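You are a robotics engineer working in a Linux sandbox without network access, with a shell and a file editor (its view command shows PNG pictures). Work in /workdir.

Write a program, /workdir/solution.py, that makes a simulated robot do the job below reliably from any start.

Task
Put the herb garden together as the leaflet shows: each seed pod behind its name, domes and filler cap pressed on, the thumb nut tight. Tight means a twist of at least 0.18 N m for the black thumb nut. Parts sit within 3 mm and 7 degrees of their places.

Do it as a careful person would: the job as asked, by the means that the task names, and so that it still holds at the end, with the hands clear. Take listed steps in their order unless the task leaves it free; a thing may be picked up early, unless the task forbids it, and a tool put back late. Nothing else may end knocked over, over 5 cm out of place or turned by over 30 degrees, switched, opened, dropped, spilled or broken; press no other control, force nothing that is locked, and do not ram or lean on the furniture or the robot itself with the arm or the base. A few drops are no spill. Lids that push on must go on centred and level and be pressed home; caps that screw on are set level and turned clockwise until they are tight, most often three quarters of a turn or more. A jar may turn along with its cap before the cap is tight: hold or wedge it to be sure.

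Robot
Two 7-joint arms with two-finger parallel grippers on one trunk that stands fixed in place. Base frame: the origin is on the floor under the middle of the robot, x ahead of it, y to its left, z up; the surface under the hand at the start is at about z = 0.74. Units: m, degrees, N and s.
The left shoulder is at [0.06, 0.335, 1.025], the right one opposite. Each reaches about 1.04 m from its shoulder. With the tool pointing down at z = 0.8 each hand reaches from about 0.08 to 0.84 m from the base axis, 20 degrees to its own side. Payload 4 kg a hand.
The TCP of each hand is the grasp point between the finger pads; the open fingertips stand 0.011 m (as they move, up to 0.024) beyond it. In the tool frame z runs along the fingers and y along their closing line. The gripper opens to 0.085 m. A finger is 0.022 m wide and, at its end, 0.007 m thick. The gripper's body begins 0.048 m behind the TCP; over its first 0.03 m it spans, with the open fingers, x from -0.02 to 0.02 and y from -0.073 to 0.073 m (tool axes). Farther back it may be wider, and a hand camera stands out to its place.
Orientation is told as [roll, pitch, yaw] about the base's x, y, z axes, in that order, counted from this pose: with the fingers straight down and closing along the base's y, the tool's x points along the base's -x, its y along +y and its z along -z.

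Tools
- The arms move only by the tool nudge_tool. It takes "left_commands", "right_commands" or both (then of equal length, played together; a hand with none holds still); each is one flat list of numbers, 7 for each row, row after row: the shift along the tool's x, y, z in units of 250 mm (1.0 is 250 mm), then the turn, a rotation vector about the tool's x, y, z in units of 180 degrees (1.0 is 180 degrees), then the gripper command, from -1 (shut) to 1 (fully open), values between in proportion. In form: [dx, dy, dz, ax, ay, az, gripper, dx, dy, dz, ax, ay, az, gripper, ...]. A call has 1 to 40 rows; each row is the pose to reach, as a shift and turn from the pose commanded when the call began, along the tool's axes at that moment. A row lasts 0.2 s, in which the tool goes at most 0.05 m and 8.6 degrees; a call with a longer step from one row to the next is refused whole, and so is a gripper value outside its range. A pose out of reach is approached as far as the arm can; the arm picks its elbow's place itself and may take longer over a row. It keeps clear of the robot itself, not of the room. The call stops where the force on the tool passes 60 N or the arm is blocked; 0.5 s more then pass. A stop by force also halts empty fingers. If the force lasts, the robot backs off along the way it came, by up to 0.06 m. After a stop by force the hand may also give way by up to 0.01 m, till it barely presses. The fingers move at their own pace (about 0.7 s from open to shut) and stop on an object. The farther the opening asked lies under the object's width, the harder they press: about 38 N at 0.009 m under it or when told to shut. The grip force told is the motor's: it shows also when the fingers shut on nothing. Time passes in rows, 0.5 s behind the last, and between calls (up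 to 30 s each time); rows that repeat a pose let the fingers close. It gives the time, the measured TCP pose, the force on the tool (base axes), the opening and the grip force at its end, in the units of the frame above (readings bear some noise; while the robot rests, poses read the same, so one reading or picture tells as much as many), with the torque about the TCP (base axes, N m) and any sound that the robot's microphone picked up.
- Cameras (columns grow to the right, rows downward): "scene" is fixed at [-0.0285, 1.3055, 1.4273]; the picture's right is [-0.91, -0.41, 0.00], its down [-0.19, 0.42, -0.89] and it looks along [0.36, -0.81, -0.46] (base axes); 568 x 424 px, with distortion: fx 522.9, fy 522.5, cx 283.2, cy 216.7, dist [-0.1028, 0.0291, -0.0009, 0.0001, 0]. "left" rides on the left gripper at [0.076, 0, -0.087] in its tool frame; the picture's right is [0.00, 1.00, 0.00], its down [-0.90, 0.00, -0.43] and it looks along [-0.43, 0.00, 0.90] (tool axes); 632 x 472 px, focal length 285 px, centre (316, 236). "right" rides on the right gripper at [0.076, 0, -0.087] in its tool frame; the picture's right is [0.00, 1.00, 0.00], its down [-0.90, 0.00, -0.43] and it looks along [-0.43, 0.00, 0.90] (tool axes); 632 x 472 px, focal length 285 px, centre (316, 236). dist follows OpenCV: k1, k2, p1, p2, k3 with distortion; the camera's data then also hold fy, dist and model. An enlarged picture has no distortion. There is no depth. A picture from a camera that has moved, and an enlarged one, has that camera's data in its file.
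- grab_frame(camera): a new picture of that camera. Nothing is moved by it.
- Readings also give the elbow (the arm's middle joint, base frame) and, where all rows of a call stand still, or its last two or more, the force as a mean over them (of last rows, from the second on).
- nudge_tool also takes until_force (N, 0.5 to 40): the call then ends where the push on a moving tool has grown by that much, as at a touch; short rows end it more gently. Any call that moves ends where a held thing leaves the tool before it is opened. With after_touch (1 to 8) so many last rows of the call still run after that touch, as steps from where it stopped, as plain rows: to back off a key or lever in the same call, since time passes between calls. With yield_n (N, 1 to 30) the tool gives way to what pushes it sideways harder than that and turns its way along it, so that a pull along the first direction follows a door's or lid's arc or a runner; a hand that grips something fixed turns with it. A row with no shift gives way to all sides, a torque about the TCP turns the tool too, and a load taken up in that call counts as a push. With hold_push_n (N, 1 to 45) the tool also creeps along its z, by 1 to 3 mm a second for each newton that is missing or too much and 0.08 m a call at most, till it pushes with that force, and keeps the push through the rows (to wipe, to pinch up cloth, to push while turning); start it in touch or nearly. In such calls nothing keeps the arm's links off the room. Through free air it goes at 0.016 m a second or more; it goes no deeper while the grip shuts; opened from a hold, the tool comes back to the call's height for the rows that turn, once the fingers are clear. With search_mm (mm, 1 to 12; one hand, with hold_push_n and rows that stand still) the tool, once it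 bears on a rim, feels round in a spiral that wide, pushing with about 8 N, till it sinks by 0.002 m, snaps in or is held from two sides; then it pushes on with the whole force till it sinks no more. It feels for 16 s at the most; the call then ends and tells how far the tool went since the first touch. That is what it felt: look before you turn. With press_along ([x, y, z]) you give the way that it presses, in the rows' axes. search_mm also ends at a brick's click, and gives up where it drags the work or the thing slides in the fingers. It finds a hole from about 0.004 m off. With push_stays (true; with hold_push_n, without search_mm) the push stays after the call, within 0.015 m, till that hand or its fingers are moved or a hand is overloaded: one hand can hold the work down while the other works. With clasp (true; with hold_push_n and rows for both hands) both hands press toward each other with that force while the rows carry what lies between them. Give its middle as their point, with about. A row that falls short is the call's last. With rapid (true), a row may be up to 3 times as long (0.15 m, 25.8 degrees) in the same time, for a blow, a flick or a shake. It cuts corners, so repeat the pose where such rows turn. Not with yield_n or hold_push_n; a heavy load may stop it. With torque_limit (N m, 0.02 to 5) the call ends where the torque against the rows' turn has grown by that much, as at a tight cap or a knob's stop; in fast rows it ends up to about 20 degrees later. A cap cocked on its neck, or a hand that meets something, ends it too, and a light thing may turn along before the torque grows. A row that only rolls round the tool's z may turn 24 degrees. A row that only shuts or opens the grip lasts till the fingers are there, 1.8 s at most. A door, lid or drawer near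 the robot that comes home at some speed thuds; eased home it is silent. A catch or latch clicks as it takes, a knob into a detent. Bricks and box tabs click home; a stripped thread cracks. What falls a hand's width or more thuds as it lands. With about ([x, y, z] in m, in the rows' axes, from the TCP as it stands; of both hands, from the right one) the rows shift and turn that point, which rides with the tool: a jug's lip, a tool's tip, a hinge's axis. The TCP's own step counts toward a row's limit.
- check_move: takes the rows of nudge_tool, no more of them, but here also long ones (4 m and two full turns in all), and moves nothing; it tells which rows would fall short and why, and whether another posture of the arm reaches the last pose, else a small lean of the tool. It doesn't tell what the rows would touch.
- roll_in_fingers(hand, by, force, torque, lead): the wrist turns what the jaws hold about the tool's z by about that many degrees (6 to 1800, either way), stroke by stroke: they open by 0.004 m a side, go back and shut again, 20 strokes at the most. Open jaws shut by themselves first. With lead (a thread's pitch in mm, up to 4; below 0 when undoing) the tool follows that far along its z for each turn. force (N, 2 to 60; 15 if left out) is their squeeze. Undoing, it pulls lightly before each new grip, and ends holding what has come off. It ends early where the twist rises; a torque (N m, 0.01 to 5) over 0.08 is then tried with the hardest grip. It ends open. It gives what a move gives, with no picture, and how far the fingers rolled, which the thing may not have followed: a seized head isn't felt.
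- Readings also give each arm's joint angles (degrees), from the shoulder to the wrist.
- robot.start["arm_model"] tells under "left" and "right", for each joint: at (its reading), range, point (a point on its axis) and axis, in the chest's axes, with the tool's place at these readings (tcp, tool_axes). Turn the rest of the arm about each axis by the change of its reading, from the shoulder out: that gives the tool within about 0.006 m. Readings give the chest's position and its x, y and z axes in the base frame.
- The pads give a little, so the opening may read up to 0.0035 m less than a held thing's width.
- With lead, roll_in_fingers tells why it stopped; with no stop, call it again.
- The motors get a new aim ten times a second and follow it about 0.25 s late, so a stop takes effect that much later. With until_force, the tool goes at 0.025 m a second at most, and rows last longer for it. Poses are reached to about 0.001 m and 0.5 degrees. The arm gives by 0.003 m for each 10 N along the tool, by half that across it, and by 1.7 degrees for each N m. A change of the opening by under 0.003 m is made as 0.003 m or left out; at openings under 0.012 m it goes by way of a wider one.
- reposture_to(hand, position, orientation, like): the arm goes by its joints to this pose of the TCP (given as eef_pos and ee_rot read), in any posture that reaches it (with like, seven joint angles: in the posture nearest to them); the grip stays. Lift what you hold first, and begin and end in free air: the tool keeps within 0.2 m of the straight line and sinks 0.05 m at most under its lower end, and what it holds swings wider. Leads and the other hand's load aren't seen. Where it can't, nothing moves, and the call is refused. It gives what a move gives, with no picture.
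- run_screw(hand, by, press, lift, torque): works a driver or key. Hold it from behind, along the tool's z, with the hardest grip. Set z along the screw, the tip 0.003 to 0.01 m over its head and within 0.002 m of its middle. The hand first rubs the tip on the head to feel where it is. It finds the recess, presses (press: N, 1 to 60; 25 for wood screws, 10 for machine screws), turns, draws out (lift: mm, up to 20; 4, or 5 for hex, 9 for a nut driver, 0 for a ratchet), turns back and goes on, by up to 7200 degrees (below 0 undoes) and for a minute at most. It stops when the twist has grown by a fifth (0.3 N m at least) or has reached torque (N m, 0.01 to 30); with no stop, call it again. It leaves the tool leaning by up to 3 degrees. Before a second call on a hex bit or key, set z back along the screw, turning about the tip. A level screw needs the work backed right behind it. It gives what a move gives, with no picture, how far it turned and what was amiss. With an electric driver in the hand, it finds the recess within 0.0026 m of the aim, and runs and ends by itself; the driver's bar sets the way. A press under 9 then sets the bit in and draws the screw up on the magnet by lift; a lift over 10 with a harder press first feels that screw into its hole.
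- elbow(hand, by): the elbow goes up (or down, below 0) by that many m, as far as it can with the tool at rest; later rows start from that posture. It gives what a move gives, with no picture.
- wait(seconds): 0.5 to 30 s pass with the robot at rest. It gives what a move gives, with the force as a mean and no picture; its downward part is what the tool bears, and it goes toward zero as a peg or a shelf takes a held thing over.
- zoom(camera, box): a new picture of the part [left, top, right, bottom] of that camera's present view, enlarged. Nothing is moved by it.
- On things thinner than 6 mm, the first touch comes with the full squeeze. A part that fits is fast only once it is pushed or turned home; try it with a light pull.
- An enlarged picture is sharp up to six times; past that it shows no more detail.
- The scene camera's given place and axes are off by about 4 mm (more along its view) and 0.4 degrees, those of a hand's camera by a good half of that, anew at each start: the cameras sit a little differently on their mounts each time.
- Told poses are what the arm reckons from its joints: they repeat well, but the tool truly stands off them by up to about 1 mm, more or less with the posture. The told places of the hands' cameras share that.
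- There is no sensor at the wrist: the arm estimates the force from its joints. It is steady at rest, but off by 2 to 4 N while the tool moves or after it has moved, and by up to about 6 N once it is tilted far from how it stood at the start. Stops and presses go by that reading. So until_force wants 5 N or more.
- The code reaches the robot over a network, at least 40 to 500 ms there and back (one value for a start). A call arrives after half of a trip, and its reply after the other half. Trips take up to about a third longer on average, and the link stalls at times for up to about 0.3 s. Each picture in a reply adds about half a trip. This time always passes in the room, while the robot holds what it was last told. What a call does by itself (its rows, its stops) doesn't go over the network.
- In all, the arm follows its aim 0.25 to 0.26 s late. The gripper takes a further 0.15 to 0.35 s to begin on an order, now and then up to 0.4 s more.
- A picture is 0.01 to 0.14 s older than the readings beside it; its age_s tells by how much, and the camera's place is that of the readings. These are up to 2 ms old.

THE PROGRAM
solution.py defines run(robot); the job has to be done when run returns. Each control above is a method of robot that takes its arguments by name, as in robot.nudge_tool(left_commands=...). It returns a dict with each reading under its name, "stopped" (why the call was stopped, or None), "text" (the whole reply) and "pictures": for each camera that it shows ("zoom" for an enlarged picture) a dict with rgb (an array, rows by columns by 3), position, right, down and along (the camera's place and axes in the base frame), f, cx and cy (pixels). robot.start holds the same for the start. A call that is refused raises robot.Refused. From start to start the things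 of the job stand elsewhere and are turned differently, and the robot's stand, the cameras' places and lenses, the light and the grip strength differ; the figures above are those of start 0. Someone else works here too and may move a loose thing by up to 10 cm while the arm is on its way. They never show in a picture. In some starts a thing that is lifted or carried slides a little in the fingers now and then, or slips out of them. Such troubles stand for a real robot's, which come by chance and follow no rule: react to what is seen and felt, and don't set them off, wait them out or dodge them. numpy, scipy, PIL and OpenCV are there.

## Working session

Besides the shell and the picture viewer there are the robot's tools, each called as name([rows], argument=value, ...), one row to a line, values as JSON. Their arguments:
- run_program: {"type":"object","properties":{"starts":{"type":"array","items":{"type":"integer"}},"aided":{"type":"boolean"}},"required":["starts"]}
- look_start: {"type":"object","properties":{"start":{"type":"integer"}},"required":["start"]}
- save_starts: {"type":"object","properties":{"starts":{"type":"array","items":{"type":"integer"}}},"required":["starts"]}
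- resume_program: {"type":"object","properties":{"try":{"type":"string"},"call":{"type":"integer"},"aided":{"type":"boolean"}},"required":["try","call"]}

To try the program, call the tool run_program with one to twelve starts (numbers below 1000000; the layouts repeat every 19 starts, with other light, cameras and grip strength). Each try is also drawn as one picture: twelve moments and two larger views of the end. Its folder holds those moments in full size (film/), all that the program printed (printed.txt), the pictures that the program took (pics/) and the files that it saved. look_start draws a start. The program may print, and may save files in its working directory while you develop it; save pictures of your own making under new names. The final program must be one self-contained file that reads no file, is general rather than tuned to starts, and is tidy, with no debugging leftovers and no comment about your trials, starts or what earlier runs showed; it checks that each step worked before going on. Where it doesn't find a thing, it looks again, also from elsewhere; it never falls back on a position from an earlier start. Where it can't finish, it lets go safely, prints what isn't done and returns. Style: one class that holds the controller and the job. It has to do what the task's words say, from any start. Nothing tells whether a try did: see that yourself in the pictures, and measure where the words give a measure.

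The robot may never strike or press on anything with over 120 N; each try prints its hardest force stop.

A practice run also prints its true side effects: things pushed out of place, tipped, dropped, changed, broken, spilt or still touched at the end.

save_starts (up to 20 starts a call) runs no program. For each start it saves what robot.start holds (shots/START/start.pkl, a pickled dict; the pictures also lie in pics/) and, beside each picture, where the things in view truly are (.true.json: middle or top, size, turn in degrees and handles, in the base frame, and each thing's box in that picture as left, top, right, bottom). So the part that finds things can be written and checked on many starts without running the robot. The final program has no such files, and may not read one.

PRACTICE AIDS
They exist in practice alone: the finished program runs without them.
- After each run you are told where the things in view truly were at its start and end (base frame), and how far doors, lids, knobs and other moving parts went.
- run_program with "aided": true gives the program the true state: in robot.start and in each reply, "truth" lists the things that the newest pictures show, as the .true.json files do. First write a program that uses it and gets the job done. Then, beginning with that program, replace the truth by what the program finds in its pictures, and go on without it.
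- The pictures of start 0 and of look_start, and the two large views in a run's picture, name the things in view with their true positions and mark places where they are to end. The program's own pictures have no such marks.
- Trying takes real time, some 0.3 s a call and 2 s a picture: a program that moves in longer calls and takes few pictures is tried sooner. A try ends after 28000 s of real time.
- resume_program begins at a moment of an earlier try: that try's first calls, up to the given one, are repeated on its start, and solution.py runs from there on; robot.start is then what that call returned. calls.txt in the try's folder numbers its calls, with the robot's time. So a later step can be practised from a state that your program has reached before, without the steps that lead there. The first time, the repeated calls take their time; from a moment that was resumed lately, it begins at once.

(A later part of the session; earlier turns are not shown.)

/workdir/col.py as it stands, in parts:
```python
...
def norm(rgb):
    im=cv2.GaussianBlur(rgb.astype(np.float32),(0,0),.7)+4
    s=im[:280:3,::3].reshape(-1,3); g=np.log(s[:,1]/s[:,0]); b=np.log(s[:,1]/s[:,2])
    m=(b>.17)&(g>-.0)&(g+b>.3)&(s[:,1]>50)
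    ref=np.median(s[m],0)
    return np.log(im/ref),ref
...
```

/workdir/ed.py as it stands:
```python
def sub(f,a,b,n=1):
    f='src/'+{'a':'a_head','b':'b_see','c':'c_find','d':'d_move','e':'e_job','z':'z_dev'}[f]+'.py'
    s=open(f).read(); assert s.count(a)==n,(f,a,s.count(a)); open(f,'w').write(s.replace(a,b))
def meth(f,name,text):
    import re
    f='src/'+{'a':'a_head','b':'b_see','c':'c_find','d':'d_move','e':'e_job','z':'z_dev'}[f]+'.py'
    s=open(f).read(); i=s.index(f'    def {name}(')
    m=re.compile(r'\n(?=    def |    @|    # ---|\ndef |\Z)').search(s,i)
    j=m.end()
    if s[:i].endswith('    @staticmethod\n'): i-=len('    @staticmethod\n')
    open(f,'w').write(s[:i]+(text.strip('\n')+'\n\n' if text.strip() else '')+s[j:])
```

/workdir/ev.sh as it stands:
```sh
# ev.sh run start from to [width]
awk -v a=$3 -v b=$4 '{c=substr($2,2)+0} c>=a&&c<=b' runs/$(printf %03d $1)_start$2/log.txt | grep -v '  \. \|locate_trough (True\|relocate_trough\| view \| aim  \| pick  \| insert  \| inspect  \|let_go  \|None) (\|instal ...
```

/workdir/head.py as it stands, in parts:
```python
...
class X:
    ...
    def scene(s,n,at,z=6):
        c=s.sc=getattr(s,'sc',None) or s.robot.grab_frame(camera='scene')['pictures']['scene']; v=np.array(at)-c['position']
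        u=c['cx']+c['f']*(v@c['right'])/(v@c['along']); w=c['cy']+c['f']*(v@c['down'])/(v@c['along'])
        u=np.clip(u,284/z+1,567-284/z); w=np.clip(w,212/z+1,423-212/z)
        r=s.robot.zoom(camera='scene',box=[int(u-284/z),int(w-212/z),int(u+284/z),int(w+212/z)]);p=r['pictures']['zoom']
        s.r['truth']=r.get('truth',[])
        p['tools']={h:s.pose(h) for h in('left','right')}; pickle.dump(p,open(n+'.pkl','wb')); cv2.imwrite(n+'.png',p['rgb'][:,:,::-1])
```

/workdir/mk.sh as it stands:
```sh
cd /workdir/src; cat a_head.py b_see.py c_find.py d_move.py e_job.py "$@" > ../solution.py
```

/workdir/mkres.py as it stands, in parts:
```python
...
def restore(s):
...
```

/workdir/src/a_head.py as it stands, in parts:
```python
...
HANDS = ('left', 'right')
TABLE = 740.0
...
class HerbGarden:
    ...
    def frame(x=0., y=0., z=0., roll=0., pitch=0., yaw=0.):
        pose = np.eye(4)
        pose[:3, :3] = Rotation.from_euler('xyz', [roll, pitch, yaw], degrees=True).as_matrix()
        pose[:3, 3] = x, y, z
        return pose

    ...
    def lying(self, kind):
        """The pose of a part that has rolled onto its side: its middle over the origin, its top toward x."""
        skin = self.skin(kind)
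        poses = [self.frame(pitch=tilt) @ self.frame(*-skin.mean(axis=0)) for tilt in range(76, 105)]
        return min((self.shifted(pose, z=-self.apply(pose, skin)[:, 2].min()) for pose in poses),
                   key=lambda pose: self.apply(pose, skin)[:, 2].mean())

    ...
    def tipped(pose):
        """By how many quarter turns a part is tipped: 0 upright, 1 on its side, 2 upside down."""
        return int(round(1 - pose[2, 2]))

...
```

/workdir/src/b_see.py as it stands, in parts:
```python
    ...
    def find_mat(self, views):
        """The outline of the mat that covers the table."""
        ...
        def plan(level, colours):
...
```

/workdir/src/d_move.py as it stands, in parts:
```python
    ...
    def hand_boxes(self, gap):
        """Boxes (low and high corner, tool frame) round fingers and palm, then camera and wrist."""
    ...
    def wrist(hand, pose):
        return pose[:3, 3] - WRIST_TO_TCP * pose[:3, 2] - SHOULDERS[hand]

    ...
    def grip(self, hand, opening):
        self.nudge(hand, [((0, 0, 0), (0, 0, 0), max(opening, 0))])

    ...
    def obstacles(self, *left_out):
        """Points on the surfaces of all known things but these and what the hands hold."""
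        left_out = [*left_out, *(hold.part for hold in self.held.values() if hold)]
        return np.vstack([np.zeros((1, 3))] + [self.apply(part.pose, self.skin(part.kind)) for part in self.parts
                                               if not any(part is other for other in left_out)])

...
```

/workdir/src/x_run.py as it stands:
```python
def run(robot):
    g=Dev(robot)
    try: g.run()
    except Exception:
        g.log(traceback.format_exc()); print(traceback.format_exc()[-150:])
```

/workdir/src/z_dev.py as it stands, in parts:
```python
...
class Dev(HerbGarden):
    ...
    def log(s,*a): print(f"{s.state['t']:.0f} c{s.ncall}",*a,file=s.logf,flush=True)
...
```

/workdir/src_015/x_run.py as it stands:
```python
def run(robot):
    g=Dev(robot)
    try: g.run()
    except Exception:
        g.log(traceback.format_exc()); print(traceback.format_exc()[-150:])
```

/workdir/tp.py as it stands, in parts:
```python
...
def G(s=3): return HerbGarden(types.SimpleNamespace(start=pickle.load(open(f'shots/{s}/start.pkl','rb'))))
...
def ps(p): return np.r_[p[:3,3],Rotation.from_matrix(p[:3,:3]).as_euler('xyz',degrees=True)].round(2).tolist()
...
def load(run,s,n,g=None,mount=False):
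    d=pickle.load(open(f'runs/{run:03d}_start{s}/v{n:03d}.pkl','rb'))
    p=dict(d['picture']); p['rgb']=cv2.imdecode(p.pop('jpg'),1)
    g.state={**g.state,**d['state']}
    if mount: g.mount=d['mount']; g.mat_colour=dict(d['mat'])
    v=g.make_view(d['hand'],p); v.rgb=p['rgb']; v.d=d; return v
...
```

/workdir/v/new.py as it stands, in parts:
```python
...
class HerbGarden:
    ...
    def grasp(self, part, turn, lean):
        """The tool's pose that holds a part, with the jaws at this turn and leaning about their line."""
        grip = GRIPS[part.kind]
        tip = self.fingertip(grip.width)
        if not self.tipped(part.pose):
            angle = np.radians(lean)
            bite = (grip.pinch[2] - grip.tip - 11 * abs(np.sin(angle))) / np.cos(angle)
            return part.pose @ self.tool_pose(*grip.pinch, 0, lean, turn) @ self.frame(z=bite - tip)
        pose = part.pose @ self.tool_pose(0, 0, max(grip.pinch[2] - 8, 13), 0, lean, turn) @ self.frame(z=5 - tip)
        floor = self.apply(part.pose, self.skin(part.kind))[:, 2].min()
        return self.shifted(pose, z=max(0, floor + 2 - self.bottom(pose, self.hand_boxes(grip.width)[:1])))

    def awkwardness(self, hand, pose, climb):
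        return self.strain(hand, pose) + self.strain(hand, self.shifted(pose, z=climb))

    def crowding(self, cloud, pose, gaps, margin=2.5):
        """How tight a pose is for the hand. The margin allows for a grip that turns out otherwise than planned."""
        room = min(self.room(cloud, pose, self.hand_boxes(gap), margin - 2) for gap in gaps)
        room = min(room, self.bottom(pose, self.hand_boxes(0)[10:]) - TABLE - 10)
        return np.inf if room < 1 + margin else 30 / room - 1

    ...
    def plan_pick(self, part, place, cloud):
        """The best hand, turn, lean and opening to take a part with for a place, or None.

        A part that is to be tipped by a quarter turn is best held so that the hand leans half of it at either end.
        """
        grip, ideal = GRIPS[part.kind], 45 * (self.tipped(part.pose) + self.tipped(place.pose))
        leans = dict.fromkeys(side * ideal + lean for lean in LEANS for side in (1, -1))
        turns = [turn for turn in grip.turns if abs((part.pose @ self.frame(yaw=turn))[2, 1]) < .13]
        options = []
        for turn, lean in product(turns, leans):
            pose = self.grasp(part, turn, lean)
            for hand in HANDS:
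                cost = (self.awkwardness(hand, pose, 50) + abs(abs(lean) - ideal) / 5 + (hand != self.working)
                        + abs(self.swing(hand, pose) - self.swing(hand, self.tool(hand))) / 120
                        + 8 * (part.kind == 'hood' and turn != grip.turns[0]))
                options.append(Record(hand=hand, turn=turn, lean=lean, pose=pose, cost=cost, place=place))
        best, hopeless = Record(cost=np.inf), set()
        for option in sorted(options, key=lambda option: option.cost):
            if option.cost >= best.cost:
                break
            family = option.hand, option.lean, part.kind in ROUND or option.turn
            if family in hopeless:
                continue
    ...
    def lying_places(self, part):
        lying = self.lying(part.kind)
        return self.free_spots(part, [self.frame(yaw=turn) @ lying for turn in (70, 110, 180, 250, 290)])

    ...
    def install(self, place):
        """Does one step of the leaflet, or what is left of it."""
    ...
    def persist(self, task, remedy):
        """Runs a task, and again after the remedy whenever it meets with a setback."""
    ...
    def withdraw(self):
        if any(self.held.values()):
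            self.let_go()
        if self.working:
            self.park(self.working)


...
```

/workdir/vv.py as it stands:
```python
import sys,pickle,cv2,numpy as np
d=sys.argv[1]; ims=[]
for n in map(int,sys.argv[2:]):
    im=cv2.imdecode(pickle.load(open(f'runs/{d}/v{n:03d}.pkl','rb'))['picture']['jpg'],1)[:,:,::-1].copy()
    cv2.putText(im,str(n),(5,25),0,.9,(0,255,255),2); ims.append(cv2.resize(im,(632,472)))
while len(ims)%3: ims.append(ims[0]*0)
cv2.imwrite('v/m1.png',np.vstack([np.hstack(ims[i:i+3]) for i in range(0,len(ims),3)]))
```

```bash
cd /workdir; grep -n 'view' runs/048_start1036/log.txt | sed -n 30,60p | cut -c1-60 | tr '\n' ';'; awk '{c=substr($2,2)+0} c>=136&&c<=143' runs/048_start1036/log.txt | cut -c1-200; cat > t56.py <<'E'
from tp import *
g=G(3); v=load(48,1036,55,g,True); d=v.d
g.parts=[Record(kind=k,pose=p,place=pl or None,upset=False) for k,p,pl in d['parts']]
print([(p.kind,ps(p.pose)[:3]) for p in g.parts if not p.place])
print(pickle.load(open('shots/1036/start.pkl','rb')).keys())
E
python t56.py; ls v/survey* | head -40
```

```text
129:148 c85 view 29 right pick;135:154 c89 view 30 right aim;146:163 c95 view 31 right inspect;153:167 c97 view 32 right pick;156:168 c99 view 33 right pick;162:176 c103 view 34 right aim;173:184 c109 view 35 right inspect;180:187 c111 view 36 right pick;183:188 c113 view 37 right pick;189:196 c117 view 38 right aim;200:206 c123 view 39 right inspect;207:209 c125 view 40 right pick;210:211 c127 view 41 right pick;216:218 c131 view 42 right aim;227:226 c137 view 43 right inspect;234:229 c139 view 44 right pick;239:231 c141 view 45 right pick;248:236 c145 view 46 right recover;250:239 c147 view 47 right recover;252:242 c149 view 48 right recover;254:245 c151 view 49 right recover;257:249 c154 view 50 left recover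;259:250 c156 view 51 left recover;261:254 c158 view 52 left recover;263:256 c160 view 53 left recover;268:264 c163 view 54 right pick;270:267 c165 view 55 right pick;280:273 c169 view 56 right recover;282:276 c171 view 57 right recover;284:279 c173 view 58 right recover;286:280 c175 view 59 right recover;226 c136   . r 2  [438.2, 150.9, 896.5] [0.1, -0.5, -89.1] F [0.4, -0.9, -1.4] Tz -0.03 g 38.4 0.0 q7 14.5  
226 c137 view 43 right inspect
226 c137 locate_trough (True, (0.98, 237, 0), [446.6, 101.6, 740.0, -0.0, 0.0, -89.1], '') (0s)
226 c137 is_seated ('chive', True, [1.0, 0.46, 0.91], '') (0s)
226 c137 inspect  (3s)
226 c137 install chive ================ (47s)
226 c137 plan ('dill', ('right', 210, 8, 46, 3.0, '')) (0s)
229 c138   . r 13  [778.0, -208.2, 851.8] [-0.4, 8.0, -150.0] F [0.1, -0.2, -2.2] Tz -0.02 g 46.5 0.1 q7 9.0  
229 c139 view 44 right pick
229 c139 locate ('dill', False, [0.0, 1.0, -0.93], [780.6, -207.7, 740.0, -0.0, -0.0, 0.0], '') (0s)
229 c139 relocate ('dill', 0, [763.8, -151.6, 740.0, -0.0, -0.0, -0.0], '') (0s)
229 c139 plan ('dill', ('right', 210, 8, 46, 2.4, '')) (0s)
231 c140   . r 2  [762.5, -153.9, 852.3] [0.5, 8.0, -150.0] F [0.0, 0.0, -1.4] Tz 0.08 g 46.5 0.0 q7 2.2  
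231 c141 view 45 right pick
231 c141 locate ('dill', False, [0.14, 1.0, 0.19], [763.8, -151.6, 740.0, -0.0, -0.0, -0.0], '') (0s)
231 c141 relocate RAISED Setback('the dill is no longer where it was')
231 c141 pick RAISED Setback('the dill is no longer where it was')
231 c141 install RAISED Setback('the dill is no longer where it was')
232 c142   . r 1  [762.4, -153.6, 852.1] [0.3, 8.1, -150.0] F [0.0, 0.0, -1.2] Tz 0.03 g 54.3 0.0 q7 2.3  
233 c143   . r 2  [762.1, -153.6, 882.7] [0.3, 8.1, -150.0] F [-0.2, 0.0, -1.4] Tz 0.0 g 54.3 0.1 q7 3.6  
233 c143 let_go  (4s)
[('trough', [446.81, 102.05, 740.0]), ('leaflet', [784.3, 401.82, 740.0]), ('hood', [566.33, 528.83, 740.0]), ('holder', [668.88, 343.97, 740.0]), ('post', [669.05, 344.09, 746.0]), ('thyme', [546.42, -251.28, 740.0]), ('dome', [511.47, -332.94, 740.0]), ('dome', [426.23, -331.62, 740.0]), ('dome', [681.49, -295.91, 740.0]), ('dome', [589.85, -312.79, 740.0]), ('cap', [531.7, 343.34, 740.0]), ('dipstick', [720.19, 93.48, 740.0]), ('nut', [402.42, 303.6, 740.0]), ('dill', [754.76, -121.1, 754.95])]
dict_keys(['stopped', 'text', 't', 'left_eef_pos', 'left_ee_rot', 'left_ft_force', 'left_wrist_torque', 'left_finger_gap', 'left_grip_force', 'left_joint angles', 'left_elbow', 'right_eef_pos', 'right_ee_rot', 'right_ft_force', 'right_wrist_torque', 'right_finger_gap', 'right_grip_force', 'right_joint angles', 'right_elbow', 'chest position', 'chest axes', 'pictures', 'arm_model'])
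v/survey0.pkl
v/survey10.pkl
v/survey13.pkl
v/survey14.pkl
v/survey16.pkl
v/survey2.pkl
v/survey20.pkl
v/survey21.pkl
v/survey23.pkl
v/survey25.pkl
v/survey26.pkl
v/survey27.pkl
v/survey30.pkl
v/survey32.pkl
v/survey34.pkl
v/survey35.pkl
v/survey36.pkl
v/survey37.pkl
v/survey4.pkl
v/survey6.pkl
v/survey7.pkl
v/survey9.pkl
```

```bash
cd /workdir; python vv.py 048_start1036 44 45 55; cat > t56.py <<'E'
from tp import *
g=G(3); v=load(48,1036,55,g,True); d=v.d
g.parts=[Record(kind=k,pose=p,place=pl or None,upset=False) for k,p,pl in d['parts']]
views=[load(48,1036,n,g,True) for n in range(46,54)]; g.mat=g.find_mat(views); print(g.mat.min(0),g.mat.max(0))
load(48,1036,55,g,True); g.working='right'
part=g.part('dill'); cloud=g.obstacles(part)
print(part.pose.round(2))
for turn in (0,180):
  for lean in (-80,-70,-60,-45,-35,-25,-15,0,15,25,35,45,60,70,80):
    # lean is in the part's frame
    pass
for lean in range(-135,136,9):
  out=[]
  for turn in (0,180):
    pose=g.grasp(part,turn,lean)
    if pose[2,2]>-.1: continue
    for h in HANDS: out.append((turn,h[0],round(np.linalg.norm(g.wrist(h,pose))),round(g.awkwardness(h,pose,50),1),round(g.crowding(cloud,pose,(30,46)),1)))
  if out: print(lean,[tuple(map(lambda x:x if isinstance(x,str) else float(x),o)) for o in out])
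for spot in g.lying_places(part)[:15]:
    p=g.plan_pick(part,spot,cloud); print(ps(spot.pose),p and (p.hand,p.turn,p.lean,p.cost))
E
python t56.py
```

```text
[ 340. -500.] [1010.  690.]
[[-0.0000e+00  9.6000e-01  2.8000e-01  7.5476e+02]
 [ 0.0000e+00  2.8000e-01 -9.6000e-01 -1.2110e+02]
 [-1.0000e+00  0.0000e+00 -0.0000e+00  7.5495e+02]
 [ 0.0000e+00  0.0000e+00  0.0000e+00  1.0000e+00]]
-135 [(0.0, 'l', 699.0, 0.9, 5.1), (0.0, 'r', 755.0, inf, 5.1)]
-126 [(0.0, 'l', 724.0, inf, 0.1), (0.0, 'r', 745.0, inf, 0.1)]
-117 [(0.0, 'l', 754.0, inf, 0.0), (0.0, 'r', 737.0, inf, 0.0)]
-108 [(0.0, 'l', 789.0, inf, 0.0), (0.0, 'r', 731.0, inf, 0.0)]
-99 [(0.0, 'l', 827.0, inf, 0.0), (0.0, 'r', 729.0, inf, 0.0)]
-90 [(0.0, 'l', 866.0, inf, 0.0), (0.0, 'r', 730.0, inf, 0.0)]
-81 [(0.0, 'l', 907.0, inf, 0.0), (0.0, 'r', 734.0, inf, 0.0)]
-72 [(0.0, 'l', 947.0, inf, 0.0), (0.0, 'r', 740.0, inf, 0.0)]
-63 [(0.0, 'l', 985.0, inf, 0.0), (0.0, 'r', 749.0, inf, 0.0)]
-54 [(0.0, 'l', 1022.0, inf, 0.0), (0.0, 'r', 761.0, inf, 0.0)]
-45 [(0.0, 'l', 1056.0, inf, 0.0), (0.0, 'r', 774.0, inf, 0.0)]
-36 [(0.0, 'l', 1087.0, inf, 0.6), (0.0, 'r', 789.0, inf, 0.6)]
-27 [(0.0, 'l', 1114.0, inf, inf), (0.0, 'r', 805.0, inf, inf)]
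-18 [(0.0, 'l', 1138.0, inf, inf), (0.0, 'r', 821.0, inf, inf)]
-9 [(0.0, 'l', 1157.0, inf, inf), (0.0, 'r', 838.0, inf, inf)]
9 [(180.0, 'l', 1157.0, inf, inf), (180.0, 'r', 838.0, inf, inf)]
18 [(180.0, 'l', 1138.0, inf, inf), (180.0, 'r', 821.0, inf, inf)]
27 [(180.0, 'l', 1114.0, inf, inf), (180.0, 'r', 805.0, inf, inf)]
36 [(180.0, 'l', 1087.0, inf, inf), (180.0, 'r', 789.0, inf, inf)]
45 [(180.0, 'l', 1056.0, inf, 5.1), (180.0, 'r', 774.0, inf, 5.1)]
54 [(180.0, 'l', 1022.0, inf, 0.1), (180.0, 'r', 761.0, inf, 0.1)]
63 [(180.0, 'l', 985.0, inf, 0.0), (180.0, 'r', 749.0, inf, 0.0)]
72 [(180.0, 'l', 947.0, inf, 0.0), (180.0, 'r', 740.0, inf, 0.0)]
81 [(180.0, 'l', 907.0, inf, 0.0), (180.0, 'r', 734.0, inf, 0.0)]
90 [(180.0, 'l', 866.0, inf, 0.0), (180.0, 'r', 730.0, inf, 0.0)]
99 [(180.0, 'l', 827.0, inf, 0.0), (180.0, 'r', 729.0, inf, 0.0)]
108 [(180.0, 'l', 789.0, inf, 0.0), (180.0, 'r', 731.0, inf, 0.0)]
117 [(180.0, 'l', 754.0, inf, 0.0), (180.0, 'r', 737.0, inf, 0.0)]
126 [(180.0, 'l', 724.0, inf, 0.0), (180.0, 'r', 745.0, inf, 0.0)]
135 [(180.0, 'l', 699.0, 0.9, 0.0), (180.0, 'r', 755.0, inf, 0.0)]
[468.34, -192.03, 754.95, -70.0, 90.0, 0.0] None
[514.09, -160.0, 754.95, -180.0, 90.0, 0.0] None
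[471.66, -192.03, 754.95, -110.0, 90.0, 0.0] None
[471.66, -147.97, 754.95, 110.0, 90.0, 0.0] None
[448.34, -147.97, 754.95, 70.0, 90.0, 0.0] None
[434.09, -220.0, 754.95, -180.0, 90.0, 0.0] None
[588.34, -72.03, 754.95, -70.0, 90.0, 0.0] None
[611.66, -72.03, 754.95, -110.0, 90.0, 0.0] None
[634.09, -40.0, 754.95, -180.0, 90.0, 0.0] None
[611.66, -7.97, 754.95, 110.0, 90.0, 0.0] None
[588.34, 12.03, 754.95, 70.0, 90.0, 0.0] None
[571.66, -107.97, 754.95, 110.0, 90.0, 0.0] None
[388.34, -252.03, 754.95, -70.0, 90.0, 0.0] None
[548.34, -107.97, 754.95, 70.0, 90.0, 0.0] None
[571.66, -172.03, 754.95, -110.0, 90.0, 0.0] None
```

View /workdir/v/m1.png

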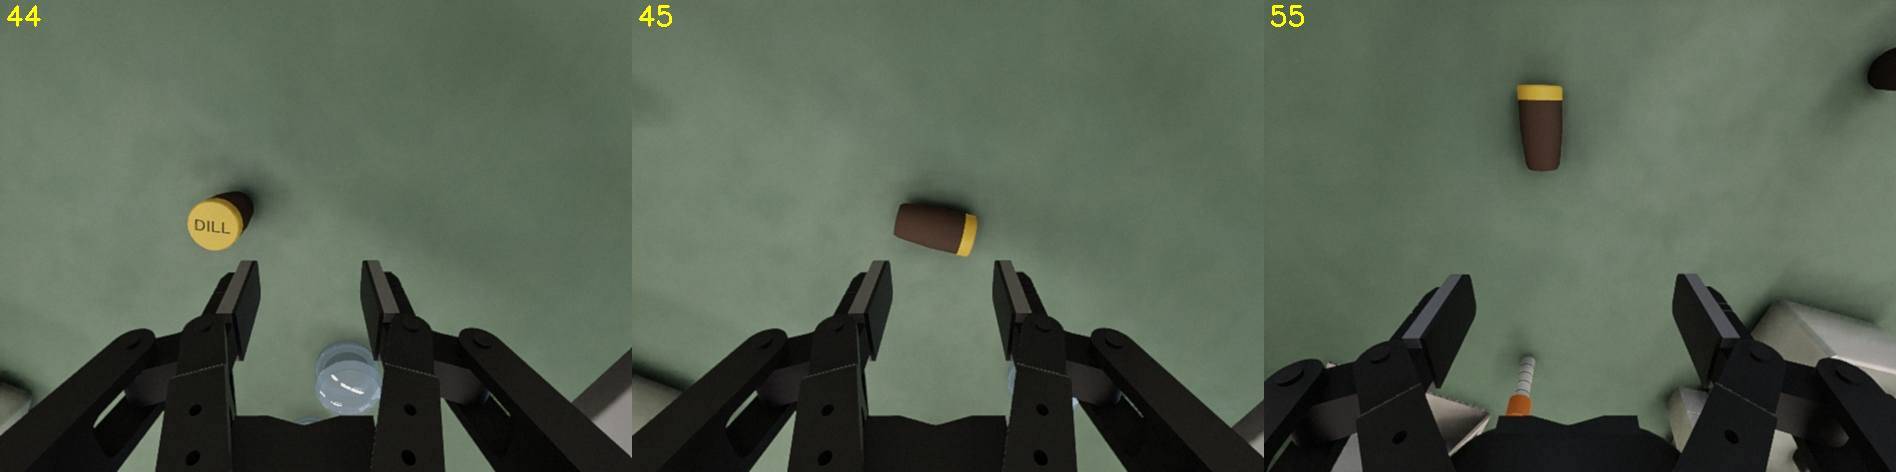

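```bash
cd /workdir; cat > t57.py <<'E'
from tp import *
import sys,glob,json
from multiprocessing import Pool
g=G(3); v=load(48,1036,55,g,True); d=v.d
g.mat=np.float32([(340,-600),(1010,-600),(1010,690),(340,690)]); g.working='right'
base=[Record(kind=k,pose=p,place=pl or None,upset=False) for k,p,pl in d['parts'] if pl or k=='trough']
def one(a):
    kind,x,y,yaw=a
    part=Record(kind=kind,pose=g.frame(x,y,TABLE,yaw=yaw)@g.lying(kind),place=None,upset=False); g.parts=base+[part]
    t=time.time(); p=g.plan(part,None); return p is not None,time.time()-t
if __name__=='__main__':
  for kind in sys.argv[1:]:
    for x,y in ((650,-150),(720,-150),(780,-150),(850,-150),(650,-400),(720,-400),(780,-400),(850,-400),(600,-620),(720,-620),(260,-400),(260,-620)):
        with Pool(4) as P: r=P.map(one,[(kind,x,y,yaw) for yaw in range(0,360,30)])
        print(kind,x,y,''.join('#' if a else '.' for a,_ in r),f'{max(t for _,t in r):.1f}s',flush=True)
E
nproc; time python t57.py dill; python - <<'E'
import glob,json,numpy as np,collections
A=collections.defaultdict(list)
for f in glob.glob('/workdir/shots/*/pics/*scene.true.json')+glob.glob('/workdir/shots/*/*scene.true.json'):
    J=json.load(open(f)); J=J if isinstance(J,list) else J.get('things',J.get('truth'))
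    for t in J: A[t['name'].split()[-1]].append(t['centre'][:2])
for k,a in A.items():
    a=np.array(a)*1000; dist=np.minimum(np.hypot(a[:,0]-60,a[:,1]-335),np.hypot(a[:,0]-60,a[:,1]+335)); print(k,len(a),np.percentile(a[:,0],[0,50,90,100]).round(),np.percentile(dist,[50,75,90,100]).round())
E
```

```text
2
dill 650 -150 ############ 2.8s
dill 720 -150 ############ 5.0s
dill 780 -150 ############ 5.0s
dill 850 -150 ###.#####..# 3.8s
dill 650 -400 ############ 2.4s
dill 720 -400 ############ 5.0s
dill 780 -400 ###.#####.## 4.9s
dill 850 -400 ##..#####.## 4.7s
dill 600 -620 ############ 4.0s
dill 720 -620 ############ 5.3s
dill 260 -400 ############ 4.8s
dill 260 -620 ############ 3.8s
trough 119 [495. 607. 697. 714.] [631. 667. 696. 704.]
deck 119 [264. 421. 464. 498.] [448. 481. 501. 510.]
basket 475 [261. 569. 783. 872.] [533. 673. 735. 857.]
pod 476 [247. 518. 711. 811.] [471. 599. 668. 765.]
dipstick 119 [365. 609. 783. 812.] [571. 705. 764. 784.]
post 119 [520. 670. 680. 720.] [610. 617. 633. 687.]
hood 119 [362. 517. 629. 659.] [487. 543. 587. 624.]
dome 358 [247. 473. 593. 650.] [418. 488. 543. 599.]
real	1m7.997s
user	2m5.397s
sys	0m0.644s
```

```bash
cd /workdir; python - <<'E'
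from ed import *
sub('e',"""self.hand_boxes(grip.width)[:1])))""","""self.hand_boxes(grip.width)[:10])))""")
sub('e',"""        A part that is to be tipped by a quarter turn is best held so that the hand leans half of it at either end.
        \"\"\"""","""        A part that is to be tipped by a quarter turn is best held so that the hand leans half of it at either end.
        Round a lying part the jaws may slant a little, which lengthens the reach.
        \"\"\"""")
sub('e',"""[2, 1]) < .13]
        options = []""","""[2, 1]) < .3]
        options = []""")
sub('e',"""                        + 8 * (part.kind == 'hood' and turn != grip.turns[0]))""","""                        + 8 * (part.kind == 'hood' and turn != grip.turns[0]) + 12 * (abs(pose[2, 1]) > .13))""")
E
sed -i 's/((650,-150),(720,-150),(780,-150),(850,-150),(650,-400),(720,-400),(780,-400),(850,-400),(600,-620),(720,-620),(260,-400),(260,-620))/((755,-121),(850,-150),(780,-400),(850,-400),(900,-400))/; s/Pool(4)/Pool(2)/' t57.py; time python t57.py dill basket dipstick dome; python t56.py | tail -15
```

```text
dill 755 -121 ############ 3.8s
dill 850 -150 ############ 3.7s
dill 780 -400 ############ 3.8s
dill 850 -400 ############ 3.9s
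dill 900 -400 ###.#####.## 2.9s
basket 755 -121 ############ 1.9s
basket 850 -150 #########.## 1.7s
basket 780 -400 ############ 1.8s
basket 850 -400 ############ 1.7s
basket 900 -400 ###.#####.## 1.5s
dipstick 755 -121 ############ 1.6s
dipstick 850 -150 ############ 1.6s
dipstick 780 -400 ############ 1.6s
dipstick 850 -400 ############ 1.7s
dipstick 900 -400 ###.#####.## 1.5s
dome 755 -121 ############ 5.9s
dome 850 -150 ############ 6.0s
dome 780 -400 ############ 6.4s
dome 850 -400 ############ 6.3s
dome 900 -400 ###.#####.## 6.0s
[468.34, -192.03, 754.95, -70.0, 90.0, 0.0] ('right', 195, 90, np.float64(13.530870230681428))
[514.09, -160.0, 754.95, -180.0, 90.0, 0.0] ('right', 15, -90, np.float64(14.831727011393156))
[471.66, -192.03, 754.95, -110.0, 90.0, 0.0] ('right', 195, 90, np.float64(13.960203047197766))
[471.66, -147.97, 754.95, 110.0, 90.0, 0.0] ('right', 195, 90, np.float64(12.559416764726778))
[448.34, -147.97, 754.95, 70.0, 90.0, 0.0] ('right', 195, 90, np.float64(12.075411666425651))
[434.09, -220.0, 754.95, -180.0, 90.0, 0.0] ('right', 15, -90, np.float64(15.758554724153083))
[588.34, -72.03, 754.95, -70.0, 90.0, 0.0] ('right', 195, 90, np.float64(13.5278698047425))
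[611.66, -72.03, 754.95, -110.0, 90.0, 0.0] ('right', 195, 90, np.float64(14.26088436987456))
[634.09, -40.0, 754.95, -180.0, 90.0, 0.0] ('right', 15, -90, np.float64(14.898295250723097))
[611.66, -7.97, 754.95, 110.0, 90.0, 0.0] ('right', 195, 90, np.float64(14.04664541557069))
[588.34, 12.03, 754.95, 70.0, 90.0, 0.0] ('right', 195, 90, np.float64(12.242661374094421))
[571.66, -107.97, 754.95, 110.0, 90.0, 0.0] ('right', 195, 90, np.float64(12.604198674040033))
[388.34, -252.03, 754.95, -70.0, 90.0, 0.0] ('right', 195, 90, np.float64(14.223322490691048))
[548.34, -107.97, 754.95, 70.0, 90.0, 0.0] ('right', 195, 90, np.float64(12.079448839510988))
[571.66, -172.03, 754.95, -110.0, 90.0, 0.0] ('right', 195, 90, np.float64(13.988406839223142))
real	3m41.675s
user	5m51.859s
sys	0m0.664s
```

```bash
cd /workdir; sh mk.sh z_dev.py x_run.py; timeout 500 python dry.py 0 13 2>&1 | cut -c1-400
```

```text
The herb garden is put together.
0 22s sim452 calls249 drag[-20. -20.] deck:r(2) bask:l(1) bask:r(1) bask:r(0) bask:r(0) basi:r(1) chiv:r-8(2) dill:r(0) thym:r(1) dome:r(9) dome:r(7) dome:r(6) dome:r(6) cap:l-8(11) dips:l-8(5) post:l(0) hood:l(0) nut:r(8) 0
The herb garden is put together.
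13 16s sim460 calls248 drag[-80.  30.] deck:l(3) bask:r(1) bask:r(1) bask:r8(2) bask:r25(6) basi:r(1) chiv:r(1) dill:r(0) thym:r(0) dome:r(7) dome:r(6) dome:r(6) dome:r(6) cap:l-8(11) dips:l25(16) post:l(1) hood:l(2) nut:l(2) 0
```

run_program(starts=[1014,1021,1036])

```text
start 1014: the program ran to its end; ended at 635 s after 385 calls; force stops 0; side effects: none; picture: runs/053_start1014/film.png
truly, at the start (base frame, m): herb trough middle [0.711, -0.078, 0.776], turned 4.0 degrees; grey planter deck middle [0.463, 0.027, 0.755], turned -91.0 degrees; net basket middle [0.456, -0.234, 0.768], turned 153.0 degrees; green basil pod middle [0.557, -0.348, 0.767], turned -123.0 degrees; net basket middle [0.452, -0.489, 0.768], turned -7.0 degrees; purple chive pod middle [0.418, -0.307, 0.767], turned 138.0 degrees; net basket middle [0.586, -0.243, 0.768], turned 112.0 degrees; yellow dill pod middle [0.656, -0.233, 0.767], turned -116.0 degrees; net basket middle [0.757, -0.403, 0.768], turned -104.0 degrees; red thyme pod middle [0.488, -0.347, 0.767], turned -154.0 degrees; orange dipstick middle [0.609, 0.205, 0.775], turned 157.0 degrees; lamp post middle [0.67, 0.245, 0.836], turned -90.0 degrees; white lamp hood middle [0.516, 0.464, 0.75], turned 16.0 degrees; clear dome middle [0.391, -0.405, 0.758], turned -79.0 degrees; clear dome middle [0.507, -0.415, 0.758], turned -84.0 degrees; clear dome middle [0.597, -0.435, 0.758], turned -77.0 degrees
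truly, at the end (base frame, m): herb trough middle [0.551, -0.049, 0.776], turned 4.0 degrees; grey planter deck middle [0.553, -0.068, 0.819], turned 4.0 degrees; net basket middle [0.505, -0.079, 0.798], turned 141.0 degrees; green basil pod middle [0.44, -0.084, 0.813], turned -90.0 degrees; net basket middle [0.439, -0.084, 0.798], turned 42.0 degrees; purple chive pod middle [0.506, -0.079, 0.813], turned 171.0 degrees; net basket middle [0.604, -0.072, 0.798], turned 129.0 degrees; yellow dill pod middle [0.605, -0.071, 0.813], turned -100.0 degrees; net basket middle [0.67, -0.067, 0.798], turned -73.0 degrees; red thyme pod middle [0.67, -0.068, 0.813], turned -137.0 degrees; orange dipstick middle [0.468, -0.038, 0.795], turned 86.0 degrees; lamp post middle [0.547, 0.009, 0.861], turned -86.0 degrees; white lamp hood middle [0.55, -0.038, 0.929], turned 4.0 degrees; clear dome middle [0.439, -0.084, 0.837], turned -31.0 degrees; clear dome middle [0.505, -0.079, 0.837], turned -51.0 degrees; clear dome middle [0.604, -0.072, 0.837], turned -46.0 degrees
The herb garden is put together.

start 1021: the program ran to its end; ended at 727 s after 434 calls; force stops 0; side effects: none; picture: runs/053_start1021/film.png
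truly, at the start (base frame, m): herb trough middle [0.569, -0.164, 0.776], turned -18.0 degrees; grey planter deck middle [0.264, -0.057, 0.755], turned -84.0 degrees; net basket middle [0.261, -0.615, 0.768], turned 135.0 degrees; green basil pod middle [0.446, -0.344, 0.767], turned -84.0 degrees; net basket middle [0.573, -0.642, 0.768], turned 96.0 degrees; purple chive pod middle [0.299, -0.396, 0.767], turned -89.0 degrees; net basket middle [0.311, -0.275, 0.768], turned -151.0 degrees; yellow dill pod middle [0.599, -0.363, 0.767], turned -85.0 degrees; net basket middle [0.523, -0.358, 0.768], turned 46.0 degrees; red thyme pod middle [0.247, -0.385, 0.767], turned -84.0 degrees; orange dipstick middle [0.431, 0.001, 0.775], turned 111.0 degrees; lamp post middle [0.52, 0.145, 0.836], turned -90.0 degrees; white lamp hood middle [0.51, 0.324, 0.75], turned -40.0 degrees; clear dome middle [0.247, -0.462, 0.758], turned -176.0 degrees; clear dome middle [0.374, -0.451, 0.758], turned -100.0 degrees; clear dome middle [0.454, -0.465, 0.758], turned -83.0 degrees
truly, at the end (base frame, m): herb trough middle [0.489, -0.106, 0.776], turned -18.0 degrees; grey planter deck middle [0.483, -0.123, 0.819], turned -18.0 degrees; net basket middle [0.371, -0.095, 0.798], turned -138.0 degrees; green basil pod middle [0.371, -0.095, 0.813], turned -42.0 degrees; net basket middle [0.591, -0.167, 0.798], turned 137.0 degrees; purple chive pod middle [0.433, -0.115, 0.813], turned 68.0 degrees; net basket middle [0.433, -0.114, 0.798], turned -170.0 degrees; yellow dill pod middle [0.53, -0.147, 0.813], turned -59.0 degrees; net basket middle [0.529, -0.146, 0.798], turned 73.0 degrees; red thyme pod middle [0.592, -0.166, 0.813], turned -58.0 degrees; orange dipstick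 middle [0.416, -0.062, 0.795], turned 108.0 degrees; lamp post middle [0.507, -0.051, 0.861], turned -108.0 degrees; white lamp hood middle [0.493, -0.096, 0.929], turned -17.0 degrees; clear dome middle [0.371, -0.095, 0.837], turned -119.0 degrees; clear dome middle [0.433, -0.114, 0.837], turned -59.0 degrees; clear dome middle [0.529, -0.146, 0.837], turned -42.0 degrees
Trying again, as the chive slipped out of the fingers.
The herb garden is put together.

start 1036: the program ran to its end; ended at 707 s after 421 calls; force stops 0; side effects: none; picture: runs/053_start1036/film.png
truly, at the start (base frame, m): herb trough middle [0.588, 0.13, 0.776], turned -90.0 degrees; grey planter deck middle [0.43, 0.1, 0.755], turned -91.0 degrees; net basket middle [0.535, -0.095, 0.768], turned -65.0 degrees; green basil pod middle [0.703, -0.154, 0.767], turned -33.0 degrees; net basket middle [0.784, -0.401, 0.768], turned -14.0 degrees; purple chive pod middle [0.429, -0.239, 0.767], turned 22.0 degrees; net basket middle [0.41, -0.111, 0.768], turned -152.0 degrees; yellow dill pod middle [0.782, -0.208, 0.767], turned -67.0 degrees; net basket middle [0.46, -0.413, 0.768], turned 125.0 degrees; red thyme pod middle [0.548, -0.251, 0.767], turned 156.0 degrees; orange dipstick middle [0.722, 0.094, 0.775], turned -39.0 degrees; lamp post middle [0.67, 0.345, 0.836], turned -90.0 degrees; white lamp hood middle [0.567, 0.529, 0.75], turned -85.0 degrees; clear dome middle [0.428, -0.331, 0.758], turned -89.0 degrees; clear dome middle [0.513, -0.333, 0.758], turned -93.0 degrees; clear dome middle [0.591, -0.313, 0.758], turned -90.0 degrees
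truly, at the end (base frame, m): herb trough middle [0.463, 0.101, 0.776], turned -90.0 degrees; grey planter deck middle [0.445, 0.101, 0.819], turned -90.0 degrees; net basket middle [0.437, 0.051, 0.798], turned -79.0 degrees; green basil pod middle [0.435, 0.217, 0.813], turned 11.0 degrees; net basket middle [0.437, -0.014, 0.798], turned 46.0 degrees; purple chive pod middle [0.438, 0.153, 0.813], turned 53.0 degrees; net basket middle [0.435, 0.217, 0.798], turned -123.0 degrees; yellow dill pod middle [0.436, 0.051, 0.813], turned -5.0 degrees; net basket middle [0.437, 0.152, 0.798], turned -174.0 degrees; red thyme pod middle [0.436, -0.014, 0.813], turned -174.0 degrees; orange dipstick middle [0.481, 0.185, 0.795], turned -144.0 degrees; lamp post middle [0.521, 0.101, 0.861], turned -90.0 degrees; white lamp hood middle [0.473, 0.101, 0.929], turned -90.0 degrees; clear dome middle [0.435, 0.217, 0.837], turned -29.0 degrees; clear dome middle [0.437, 0.152, 0.837], turned -48.0 degrees; clear dome middle [0.437, 0.051, 0.837], turned -45.0 degrees
Trying again, as the cap is no longer where it was.
The herb garden is put together.
```

```bash
cd /workdir; cat mkres.py; cat src/x_102.py; grep -c unfold runs/053_*/log.txt; grep -h 'unfold\|recover \[\|recover (' runs/053_*/log.txt | cut -c1-200; sed -n 1,60p src/b_see.py
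```

```text
# writes src/x_state.py with the parts known at the first view after a call: mkres.py RUN START CALL
import sys,re,pickle,numpy as np
run,s,c=map(int,sys.argv[1:4]); L=open(f'runs/{run:03d}_start{s}/log.txt').read()
n=next(int(m[2]) for m in re.finditer(r'c(\d+) view (\d+)',L) if int(m[1])>c)
d=pickle.load(open(f'runs/{run:03d}_start{s}/v{n:03d}.pkl','rb'))
open('src/x_state.py','w').write('STATE='+repr(dict(hand=d['hand'],parts=[(k,p.round(4).tolist(),pl) for k,p,pl in d['parts']],mount={h:m.round(6).tolist() for h,m in d['mount'].items()},mat={h:np.asarray(m).tolist() for h,m in d['mat'].items()}))+'''
def restore(s):
    s.parts=[Record(kind=k,pose=np.array(p),place=None,upset=False,seated=pl) for k,p,pl in STATE['parts']]
    s.mount={h:np.array(m) for h,m in STATE['mount'].items()}; s.mat_colour={h:np.array(m) for h,m in STATE['mat'].items()}
    s.steps=s.places(HERBS); s.working=STATE['hand']; s.mat=np.float32([(300,-600),(900,-600),(900,600),(300,600)])
    for pl in s.steps:
        pl.base=s.part(pl.on); want=pl.base.pose@pl.pose; pl.hand=s.working; pl.snaps=-1
        c=[p for p in s.parts if p.kind==pl.kind and p.seated and not p.place]
        if c:
            p=min(c,key=lambda p:np.linalg.norm((p.pose-want)[:3,3])); p.place=pl; pl.part=p; pl.pose=np.linalg.inv(pl.base.pose)@p.pose
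    pics={h:s.call('grab_frame',camera=h)['pictures'][h] for h in HANDS}; s.robot.start['pictures']=pics
    s.opening={h:s.gap(h) for h in HANDS}
''')
print(n,d['hand'])
def run(robot):
    g=Dev(robot); hand='left'; g.working=hand; g.opening={h:g.gap(h) for h in HANDS}
    T=g.tool(hand); nut=Record(kind='nut',pose=g.frame(T[0,3],T[1,3],940),place=None)
    place=Record(hand=hand,part=nut)
    call=g.call
    def spy(control,**kw):
        r=call(control,**kw)
        if control=='nudge_tool' and g.ncall>22 and len(kw[hand+'_commands'])>7:
            robot_r=robot.grab_frame(camera='scene')
            T={t['name'].split()[-1]:t for t in robot_r.get('truth',[])}
            g.log('SPY',*[f"{k}{[round(x*1000) for x in T[k]['centre']]} y{T[k]['yaw']} t{T[k]['tilt']}" for k in('trough','post','hood','nut') if k in T])
        return r
    g.call=spy
    try: g.tighten(place)
    except Exception: print(traceback.format_exc()[-200:])
runs/053_start1014/log.txt:1
runs/053_start1021/log.txt:0
runs/053_start1036/log.txt:0
13 c5 unfold  (14s)
232 c149 recover ([], [('chive', [335.4, -369.3, 755.0, 75.8, 90.0, 0.0], '')]) (43s)
421 c266 recover ([], [('cap', [460.5, 351.6, 740.0, -0.0, 0.0, 0.0], '')]) (46s)
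    # ---------------------------------------------------------------- seeing

    @staticmethod
    def project(view, points):
        local = (points - view.pose[:3, 3]) @ view.pose[:3, :3]
        return view.centre + view.focal * local[..., :2] / np.maximum(local[..., 2:], 5)

    @staticmethod
    def classes_at(view, pixels):
        rows, columns = view.classes.shape
        u = np.clip(np.rint(pixels[..., 0]), 0, columns - 1).astype(int)
        v = np.clip(np.rint(pixels[..., 1]), 0, rows - 1).astype(int)
        return view.classes[v, u]

    def against_mat(self, hand, rgb):
        """The logarithm of a picture's colours over the mat's, which rids them of the camera's colour cast.

        In a camera's first picture the mat is the greenest large area; later it is known by that tint.
        """
        sample = np.log(rgb[::4, ::4].reshape(-1, 3))
        sample = sample[sample[:, 1] > 3.9]
        tints = sample[:, 1:2] - sample[:, ::2]
        if hand not in self.mat_tint:
            greenness = tints.sum(axis=1)
            self.mat_tint[hand] = np.median(tints[greenness > np.percentile(greenness, 70)], axis=0)
        shifts = tints - self.mat_tint[hand]
        mat = sample[(shifts.sum(axis=1) > -.1) & (abs(shifts).max(axis=1) < .15)]
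        if len(mat) > 3000 or hand not in self.mat_colour:
            self.mat_colour[hand] = np.median(mat, axis=0)
        return np.log(rgb) - self.mat_colour[hand]

    def make_view(self, hand, picture):
        """Sorts a picture's pixels by colour, with the green mat as the reference."""
        rgb = cv2.GaussianBlur(picture['rgb'].astype(np.float32), (0, 0), .7) + 4
        ratio = self.against_mat(hand, rgb)
        light = ratio.mean(axis=2)
        a, b = ratio[..., 0] - ratio[..., 1] - .16, ratio[..., 2] - ratio[..., 1] - .17
        chroma, hue = np.hypot(a, b), np.degrees(np.arctan2(b, a))

        def tinted(middle, spread, least, most=9.):
            return (abs((hue - middle + 180) % 360 - 180) < spread) & (chroma > least) & (chroma < most)

        lit = light > -1
        rules = {
            MAT: tinted(-133, 28, .13, .42) & (light > -1.3),
            PALE: (chroma < .13) & (light > -.3) | (chroma < .18) & (light > 0) & (a > -.04),
            BLACK: (light < -1.3) | (light < -.03) & (chroma < .14) | (light < -.8) & (a > -.08),
            BROWN: tinted(-35, 40, .13) & (light < -.1),
            WOOD: tinted(-55, 18, .25, .68) & lit,
            CLEAR: (b - a > .08) & (chroma < .4) & (light > .1),
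            BLUE: tinted(133, 25, .3), PURPLE: tinted(56, 22, .25) & lit,
            RED: tinted(-5, 20, .4) & lit, ORANGE: tinted(-54, 16, .62) & lit,
            YELLOW: tinted(-83, 12, .45) & lit, GREEN: tinted(-128, 20, .42) & lit}
        classes = np.full(light.shape, SEEN, np.uint16)
        for colour, mask in rules.items():
            classes[mask] |= colour
        classes[[0, 1, -2, -1]] = classes[:, [0, 1, -2, -1]] = 0
        grey = rgb.mean(axis=2)
        told = np.eye(4)
        told[:3] = np.column_stack([picture['right'], picture['down'], picture['along'],
```

```bash
cd /workdir; cat > src/x_rest.py <<'E'

def run(robot):
    g=Dev(robot); restore(g)
    for p in g.parts:
        if not p.place and g.tipped(p.pose): p.upset=True
    try:
        for place in [p for p in g.steps if not p.part][:2]:
            g.persist(lambda: g.install(place), g.recover)
        g.withdraw(); print('done')
    except Exception:
        g.log(traceback.format_exc()); print(traceback.format_exc()[-150:])
E
python mkres.py 48 1036 164; sh mk.sh z_dev.py x_state.py x_rest.py
```

```text
55 right
```

resume_program(try="048_start1036", call=165)

```text
start 1036: the program ran to its end; ended at 352 s after 53 calls; force stops 0; side effects: none; picture: runs/054_start1036/film.png
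truly, at the start (base frame, m): herb trough middle [0.588, 0.13, 0.776], turned -90.0 degrees; grey planter deck middle [0.43, 0.1, 0.755], turned -91.0 degrees; net basket middle [0.535, -0.095, 0.768], turned -65.0 degrees; green basil pod middle [0.703, -0.154, 0.767], turned -33.0 degrees; net basket middle [0.784, -0.401, 0.768], turned -14.0 degrees; purple chive pod middle [0.429, -0.239, 0.767], turned 22.0 degrees; net basket middle [0.41, -0.111, 0.768], turned -152.0 degrees; yellow dill pod middle [0.782, -0.208, 0.767], turned -67.0 degrees; net basket middle [0.46, -0.413, 0.768], turned 125.0 degrees; red thyme pod middle [0.548, -0.251, 0.767], turned 156.0 degrees; orange dipstick middle [0.722, 0.094, 0.775], turned -39.0 degrees; lamp post middle [0.67, 0.345, 0.836], turned -90.0 degrees; white lamp hood middle [0.567, 0.529, 0.75], turned -85.0 degrees; clear dome middle [0.428, -0.331, 0.758], turned -89.0 degrees; clear dome middle [0.513, -0.333, 0.758], turned -93.0 degrees; clear dome middle [0.591, -0.313, 0.758], turned -90.0 degrees
truly, at the end (base frame, m): herb trough middle [0.467, 0.102, 0.776], turned -89.0 degrees; grey planter deck middle [0.447, 0.102, 0.819], turned -89.0 degrees; net basket middle [0.44, 0.051, 0.798], turned -78.0 degrees; green basil pod middle [0.437, 0.218, 0.813], turned 13.0 degrees; net basket middle [0.44, -0.015, 0.798], turned 47.0 degrees; purple chive pod middle [0.439, 0.153, 0.813], turned 54.0 degrees; net basket middle [0.437, 0.217, 0.798], turned -121.0 degrees; yellow dill pod middle [0.441, 0.051, 0.813], turned 171.0 degrees; net basket middle [0.438, 0.152, 0.798], turned -174.0 degrees; red thyme pod middle [0.441, -0.015, 0.813], turned -173.0 degrees; orange dipstick middle [0.722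, 0.094, 0.775], turned -39.0 degrees; lamp post middle [0.67, 0.345, 0.836], turned -90.0 degrees; white lamp hood middle [0.567, 0.529, 0.75], turned -85.0 degrees; clear dome middle [0.428, -0.331, 0.758], turned -89.0 degrees; clear dome middle [0.513, -0.333, 0.758], turned -93.0 degrees; clear dome middle [0.591, -0.313, 0.758], turned -90.0 degrees
done
```

```bash
cd /workdir; sh ev.sh 54 1036 0 200 170; python mkres.py 48 1021 244; sh mk.sh z_dev.py x_state.py x_rest.py
```

```text
c6 relocate dill 1 755 -120 755 73 90 0.0 
c6 plan dill right 15 -45 46 18 0 480 -160 740.0
c9 locate dill True 0.98 0.76 0.91 755 -120 755 74 90 0.0 
c11 locate dill True 0.99 1 0.92 755 -121 755 73 90 0.0 
c15 locate_held 28 0 52 164 -43 -159.4 
c18 heights 0 0.6
c24 relocate dill 0 478 -160 740 0 0 -0.0 
c24 plan dill right 90 0 46 0 
c26 locate dill True 0.94 1 0.79 479 -159 740 0 0 -0.0 
c28 locate dill True 0.97 1 0.81 478 -160 740 0 0 -0.0 
c32 locate_held -1 1 65 -179 0 -90.2 
c35 heights 0 0.3
c38 is_seated dill True 1 1.55 0.91 
c38 install dill
c38 plan thyme right 75 0 46 0 
c40 locate thyme True 0.99 1 0.93 546 -250 740 0 0 -0.0 
c42 locate thyme True 1 1 0.93 547 -250 740 0 0 -0.0 
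c46 locate_held 0 0 66 -180 0 -105.0 
c49 heights -0. -0.
c52 is_seated thyme True 1 0.94 0.91 
c52 install thyme
74 right
```

resume_program(try="048_start1021", call=245)

```text
start 1021: the program ran to its end; ended at 609 s after 119 calls; force stops 0; side effects: none; picture: runs/055_start1021/film.png
truly, at the start (base frame, m): herb trough middle [0.569, -0.164, 0.776], turned -18.0 degrees; grey planter deck middle [0.264, -0.057, 0.755], turned -84.0 degrees; net basket middle [0.261, -0.615, 0.768], turned 135.0 degrees; green basil pod middle [0.446, -0.344, 0.767], turned -84.0 degrees; net basket middle [0.573, -0.642, 0.768], turned 96.0 degrees; purple chive pod middle [0.299, -0.396, 0.767], turned -89.0 degrees; net basket middle [0.311, -0.275, 0.768], turned -151.0 degrees; yellow dill pod middle [0.599, -0.363, 0.767], turned -85.0 degrees; net basket middle [0.523, -0.358, 0.768], turned 46.0 degrees; red thyme pod middle [0.247, -0.385, 0.767], turned -84.0 degrees; orange dipstick middle [0.431, 0.001, 0.775], turned 111.0 degrees; lamp post middle [0.52, 0.145, 0.836], turned -90.0 degrees; white lamp hood middle [0.51, 0.324, 0.75], turned -40.0 degrees; clear dome middle [0.247, -0.462, 0.758], turned -176.0 degrees; clear dome middle [0.374, -0.451, 0.758], turned -100.0 degrees; clear dome middle [0.454, -0.465, 0.758], turned -83.0 degrees
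truly, at the end (base frame, m): herb trough middle [0.49, -0.107, 0.776], turned -18.0 degrees; grey planter deck middle [0.483, -0.123, 0.819], turned -18.0 degrees; net basket middle [0.371, -0.094, 0.798], turned -137.0 degrees; green basil pod middle [0.371, -0.093, 0.813], turned -42.0 degrees; net basket middle [0.591, -0.167, 0.798], turned 152.0 degrees; purple chive pod middle [0.433, -0.113, 0.813], turned -64.0 degrees; net basket middle [0.433, -0.114, 0.798], turned -157.0 degrees; yellow dill pod middle [0.53, -0.146, 0.813], turned -58.0 degrees; net basket middle [0.53, -0.146, 0.798], turned 78.0 degrees; red thyme pod middle [0.592, -0.167, 0.813], turned -42.0 degrees; orange dipstick middle [0.431, 0.001, 0.775], turned 111.0 degrees; lamp post middle [0.52, 0.145, 0.836], turned -90.0 degrees; white lamp hood middle [0.51, 0.324, 0.75], turned -40.0 degrees; clear dome middle [0.371, -0.094, 0.837], turned -119.0 degrees; clear dome middle [0.433, -0.114, 0.837], turned -58.0 degrees; clear dome middle [0.53, -0.146, 0.837], turned -42.0 degrees
Trying again, as reposture_to was refused: it found no way there; nothing moved.
Trying again, as the dome is no longer where it was.
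Trying again, as the dome is no longer where it was.
2, in relocate
    raise self.Setback(f'the {part.kind} is no longer where it was')
<run_path>.HerbGarden.Setback: the dome is no longer where it was
```

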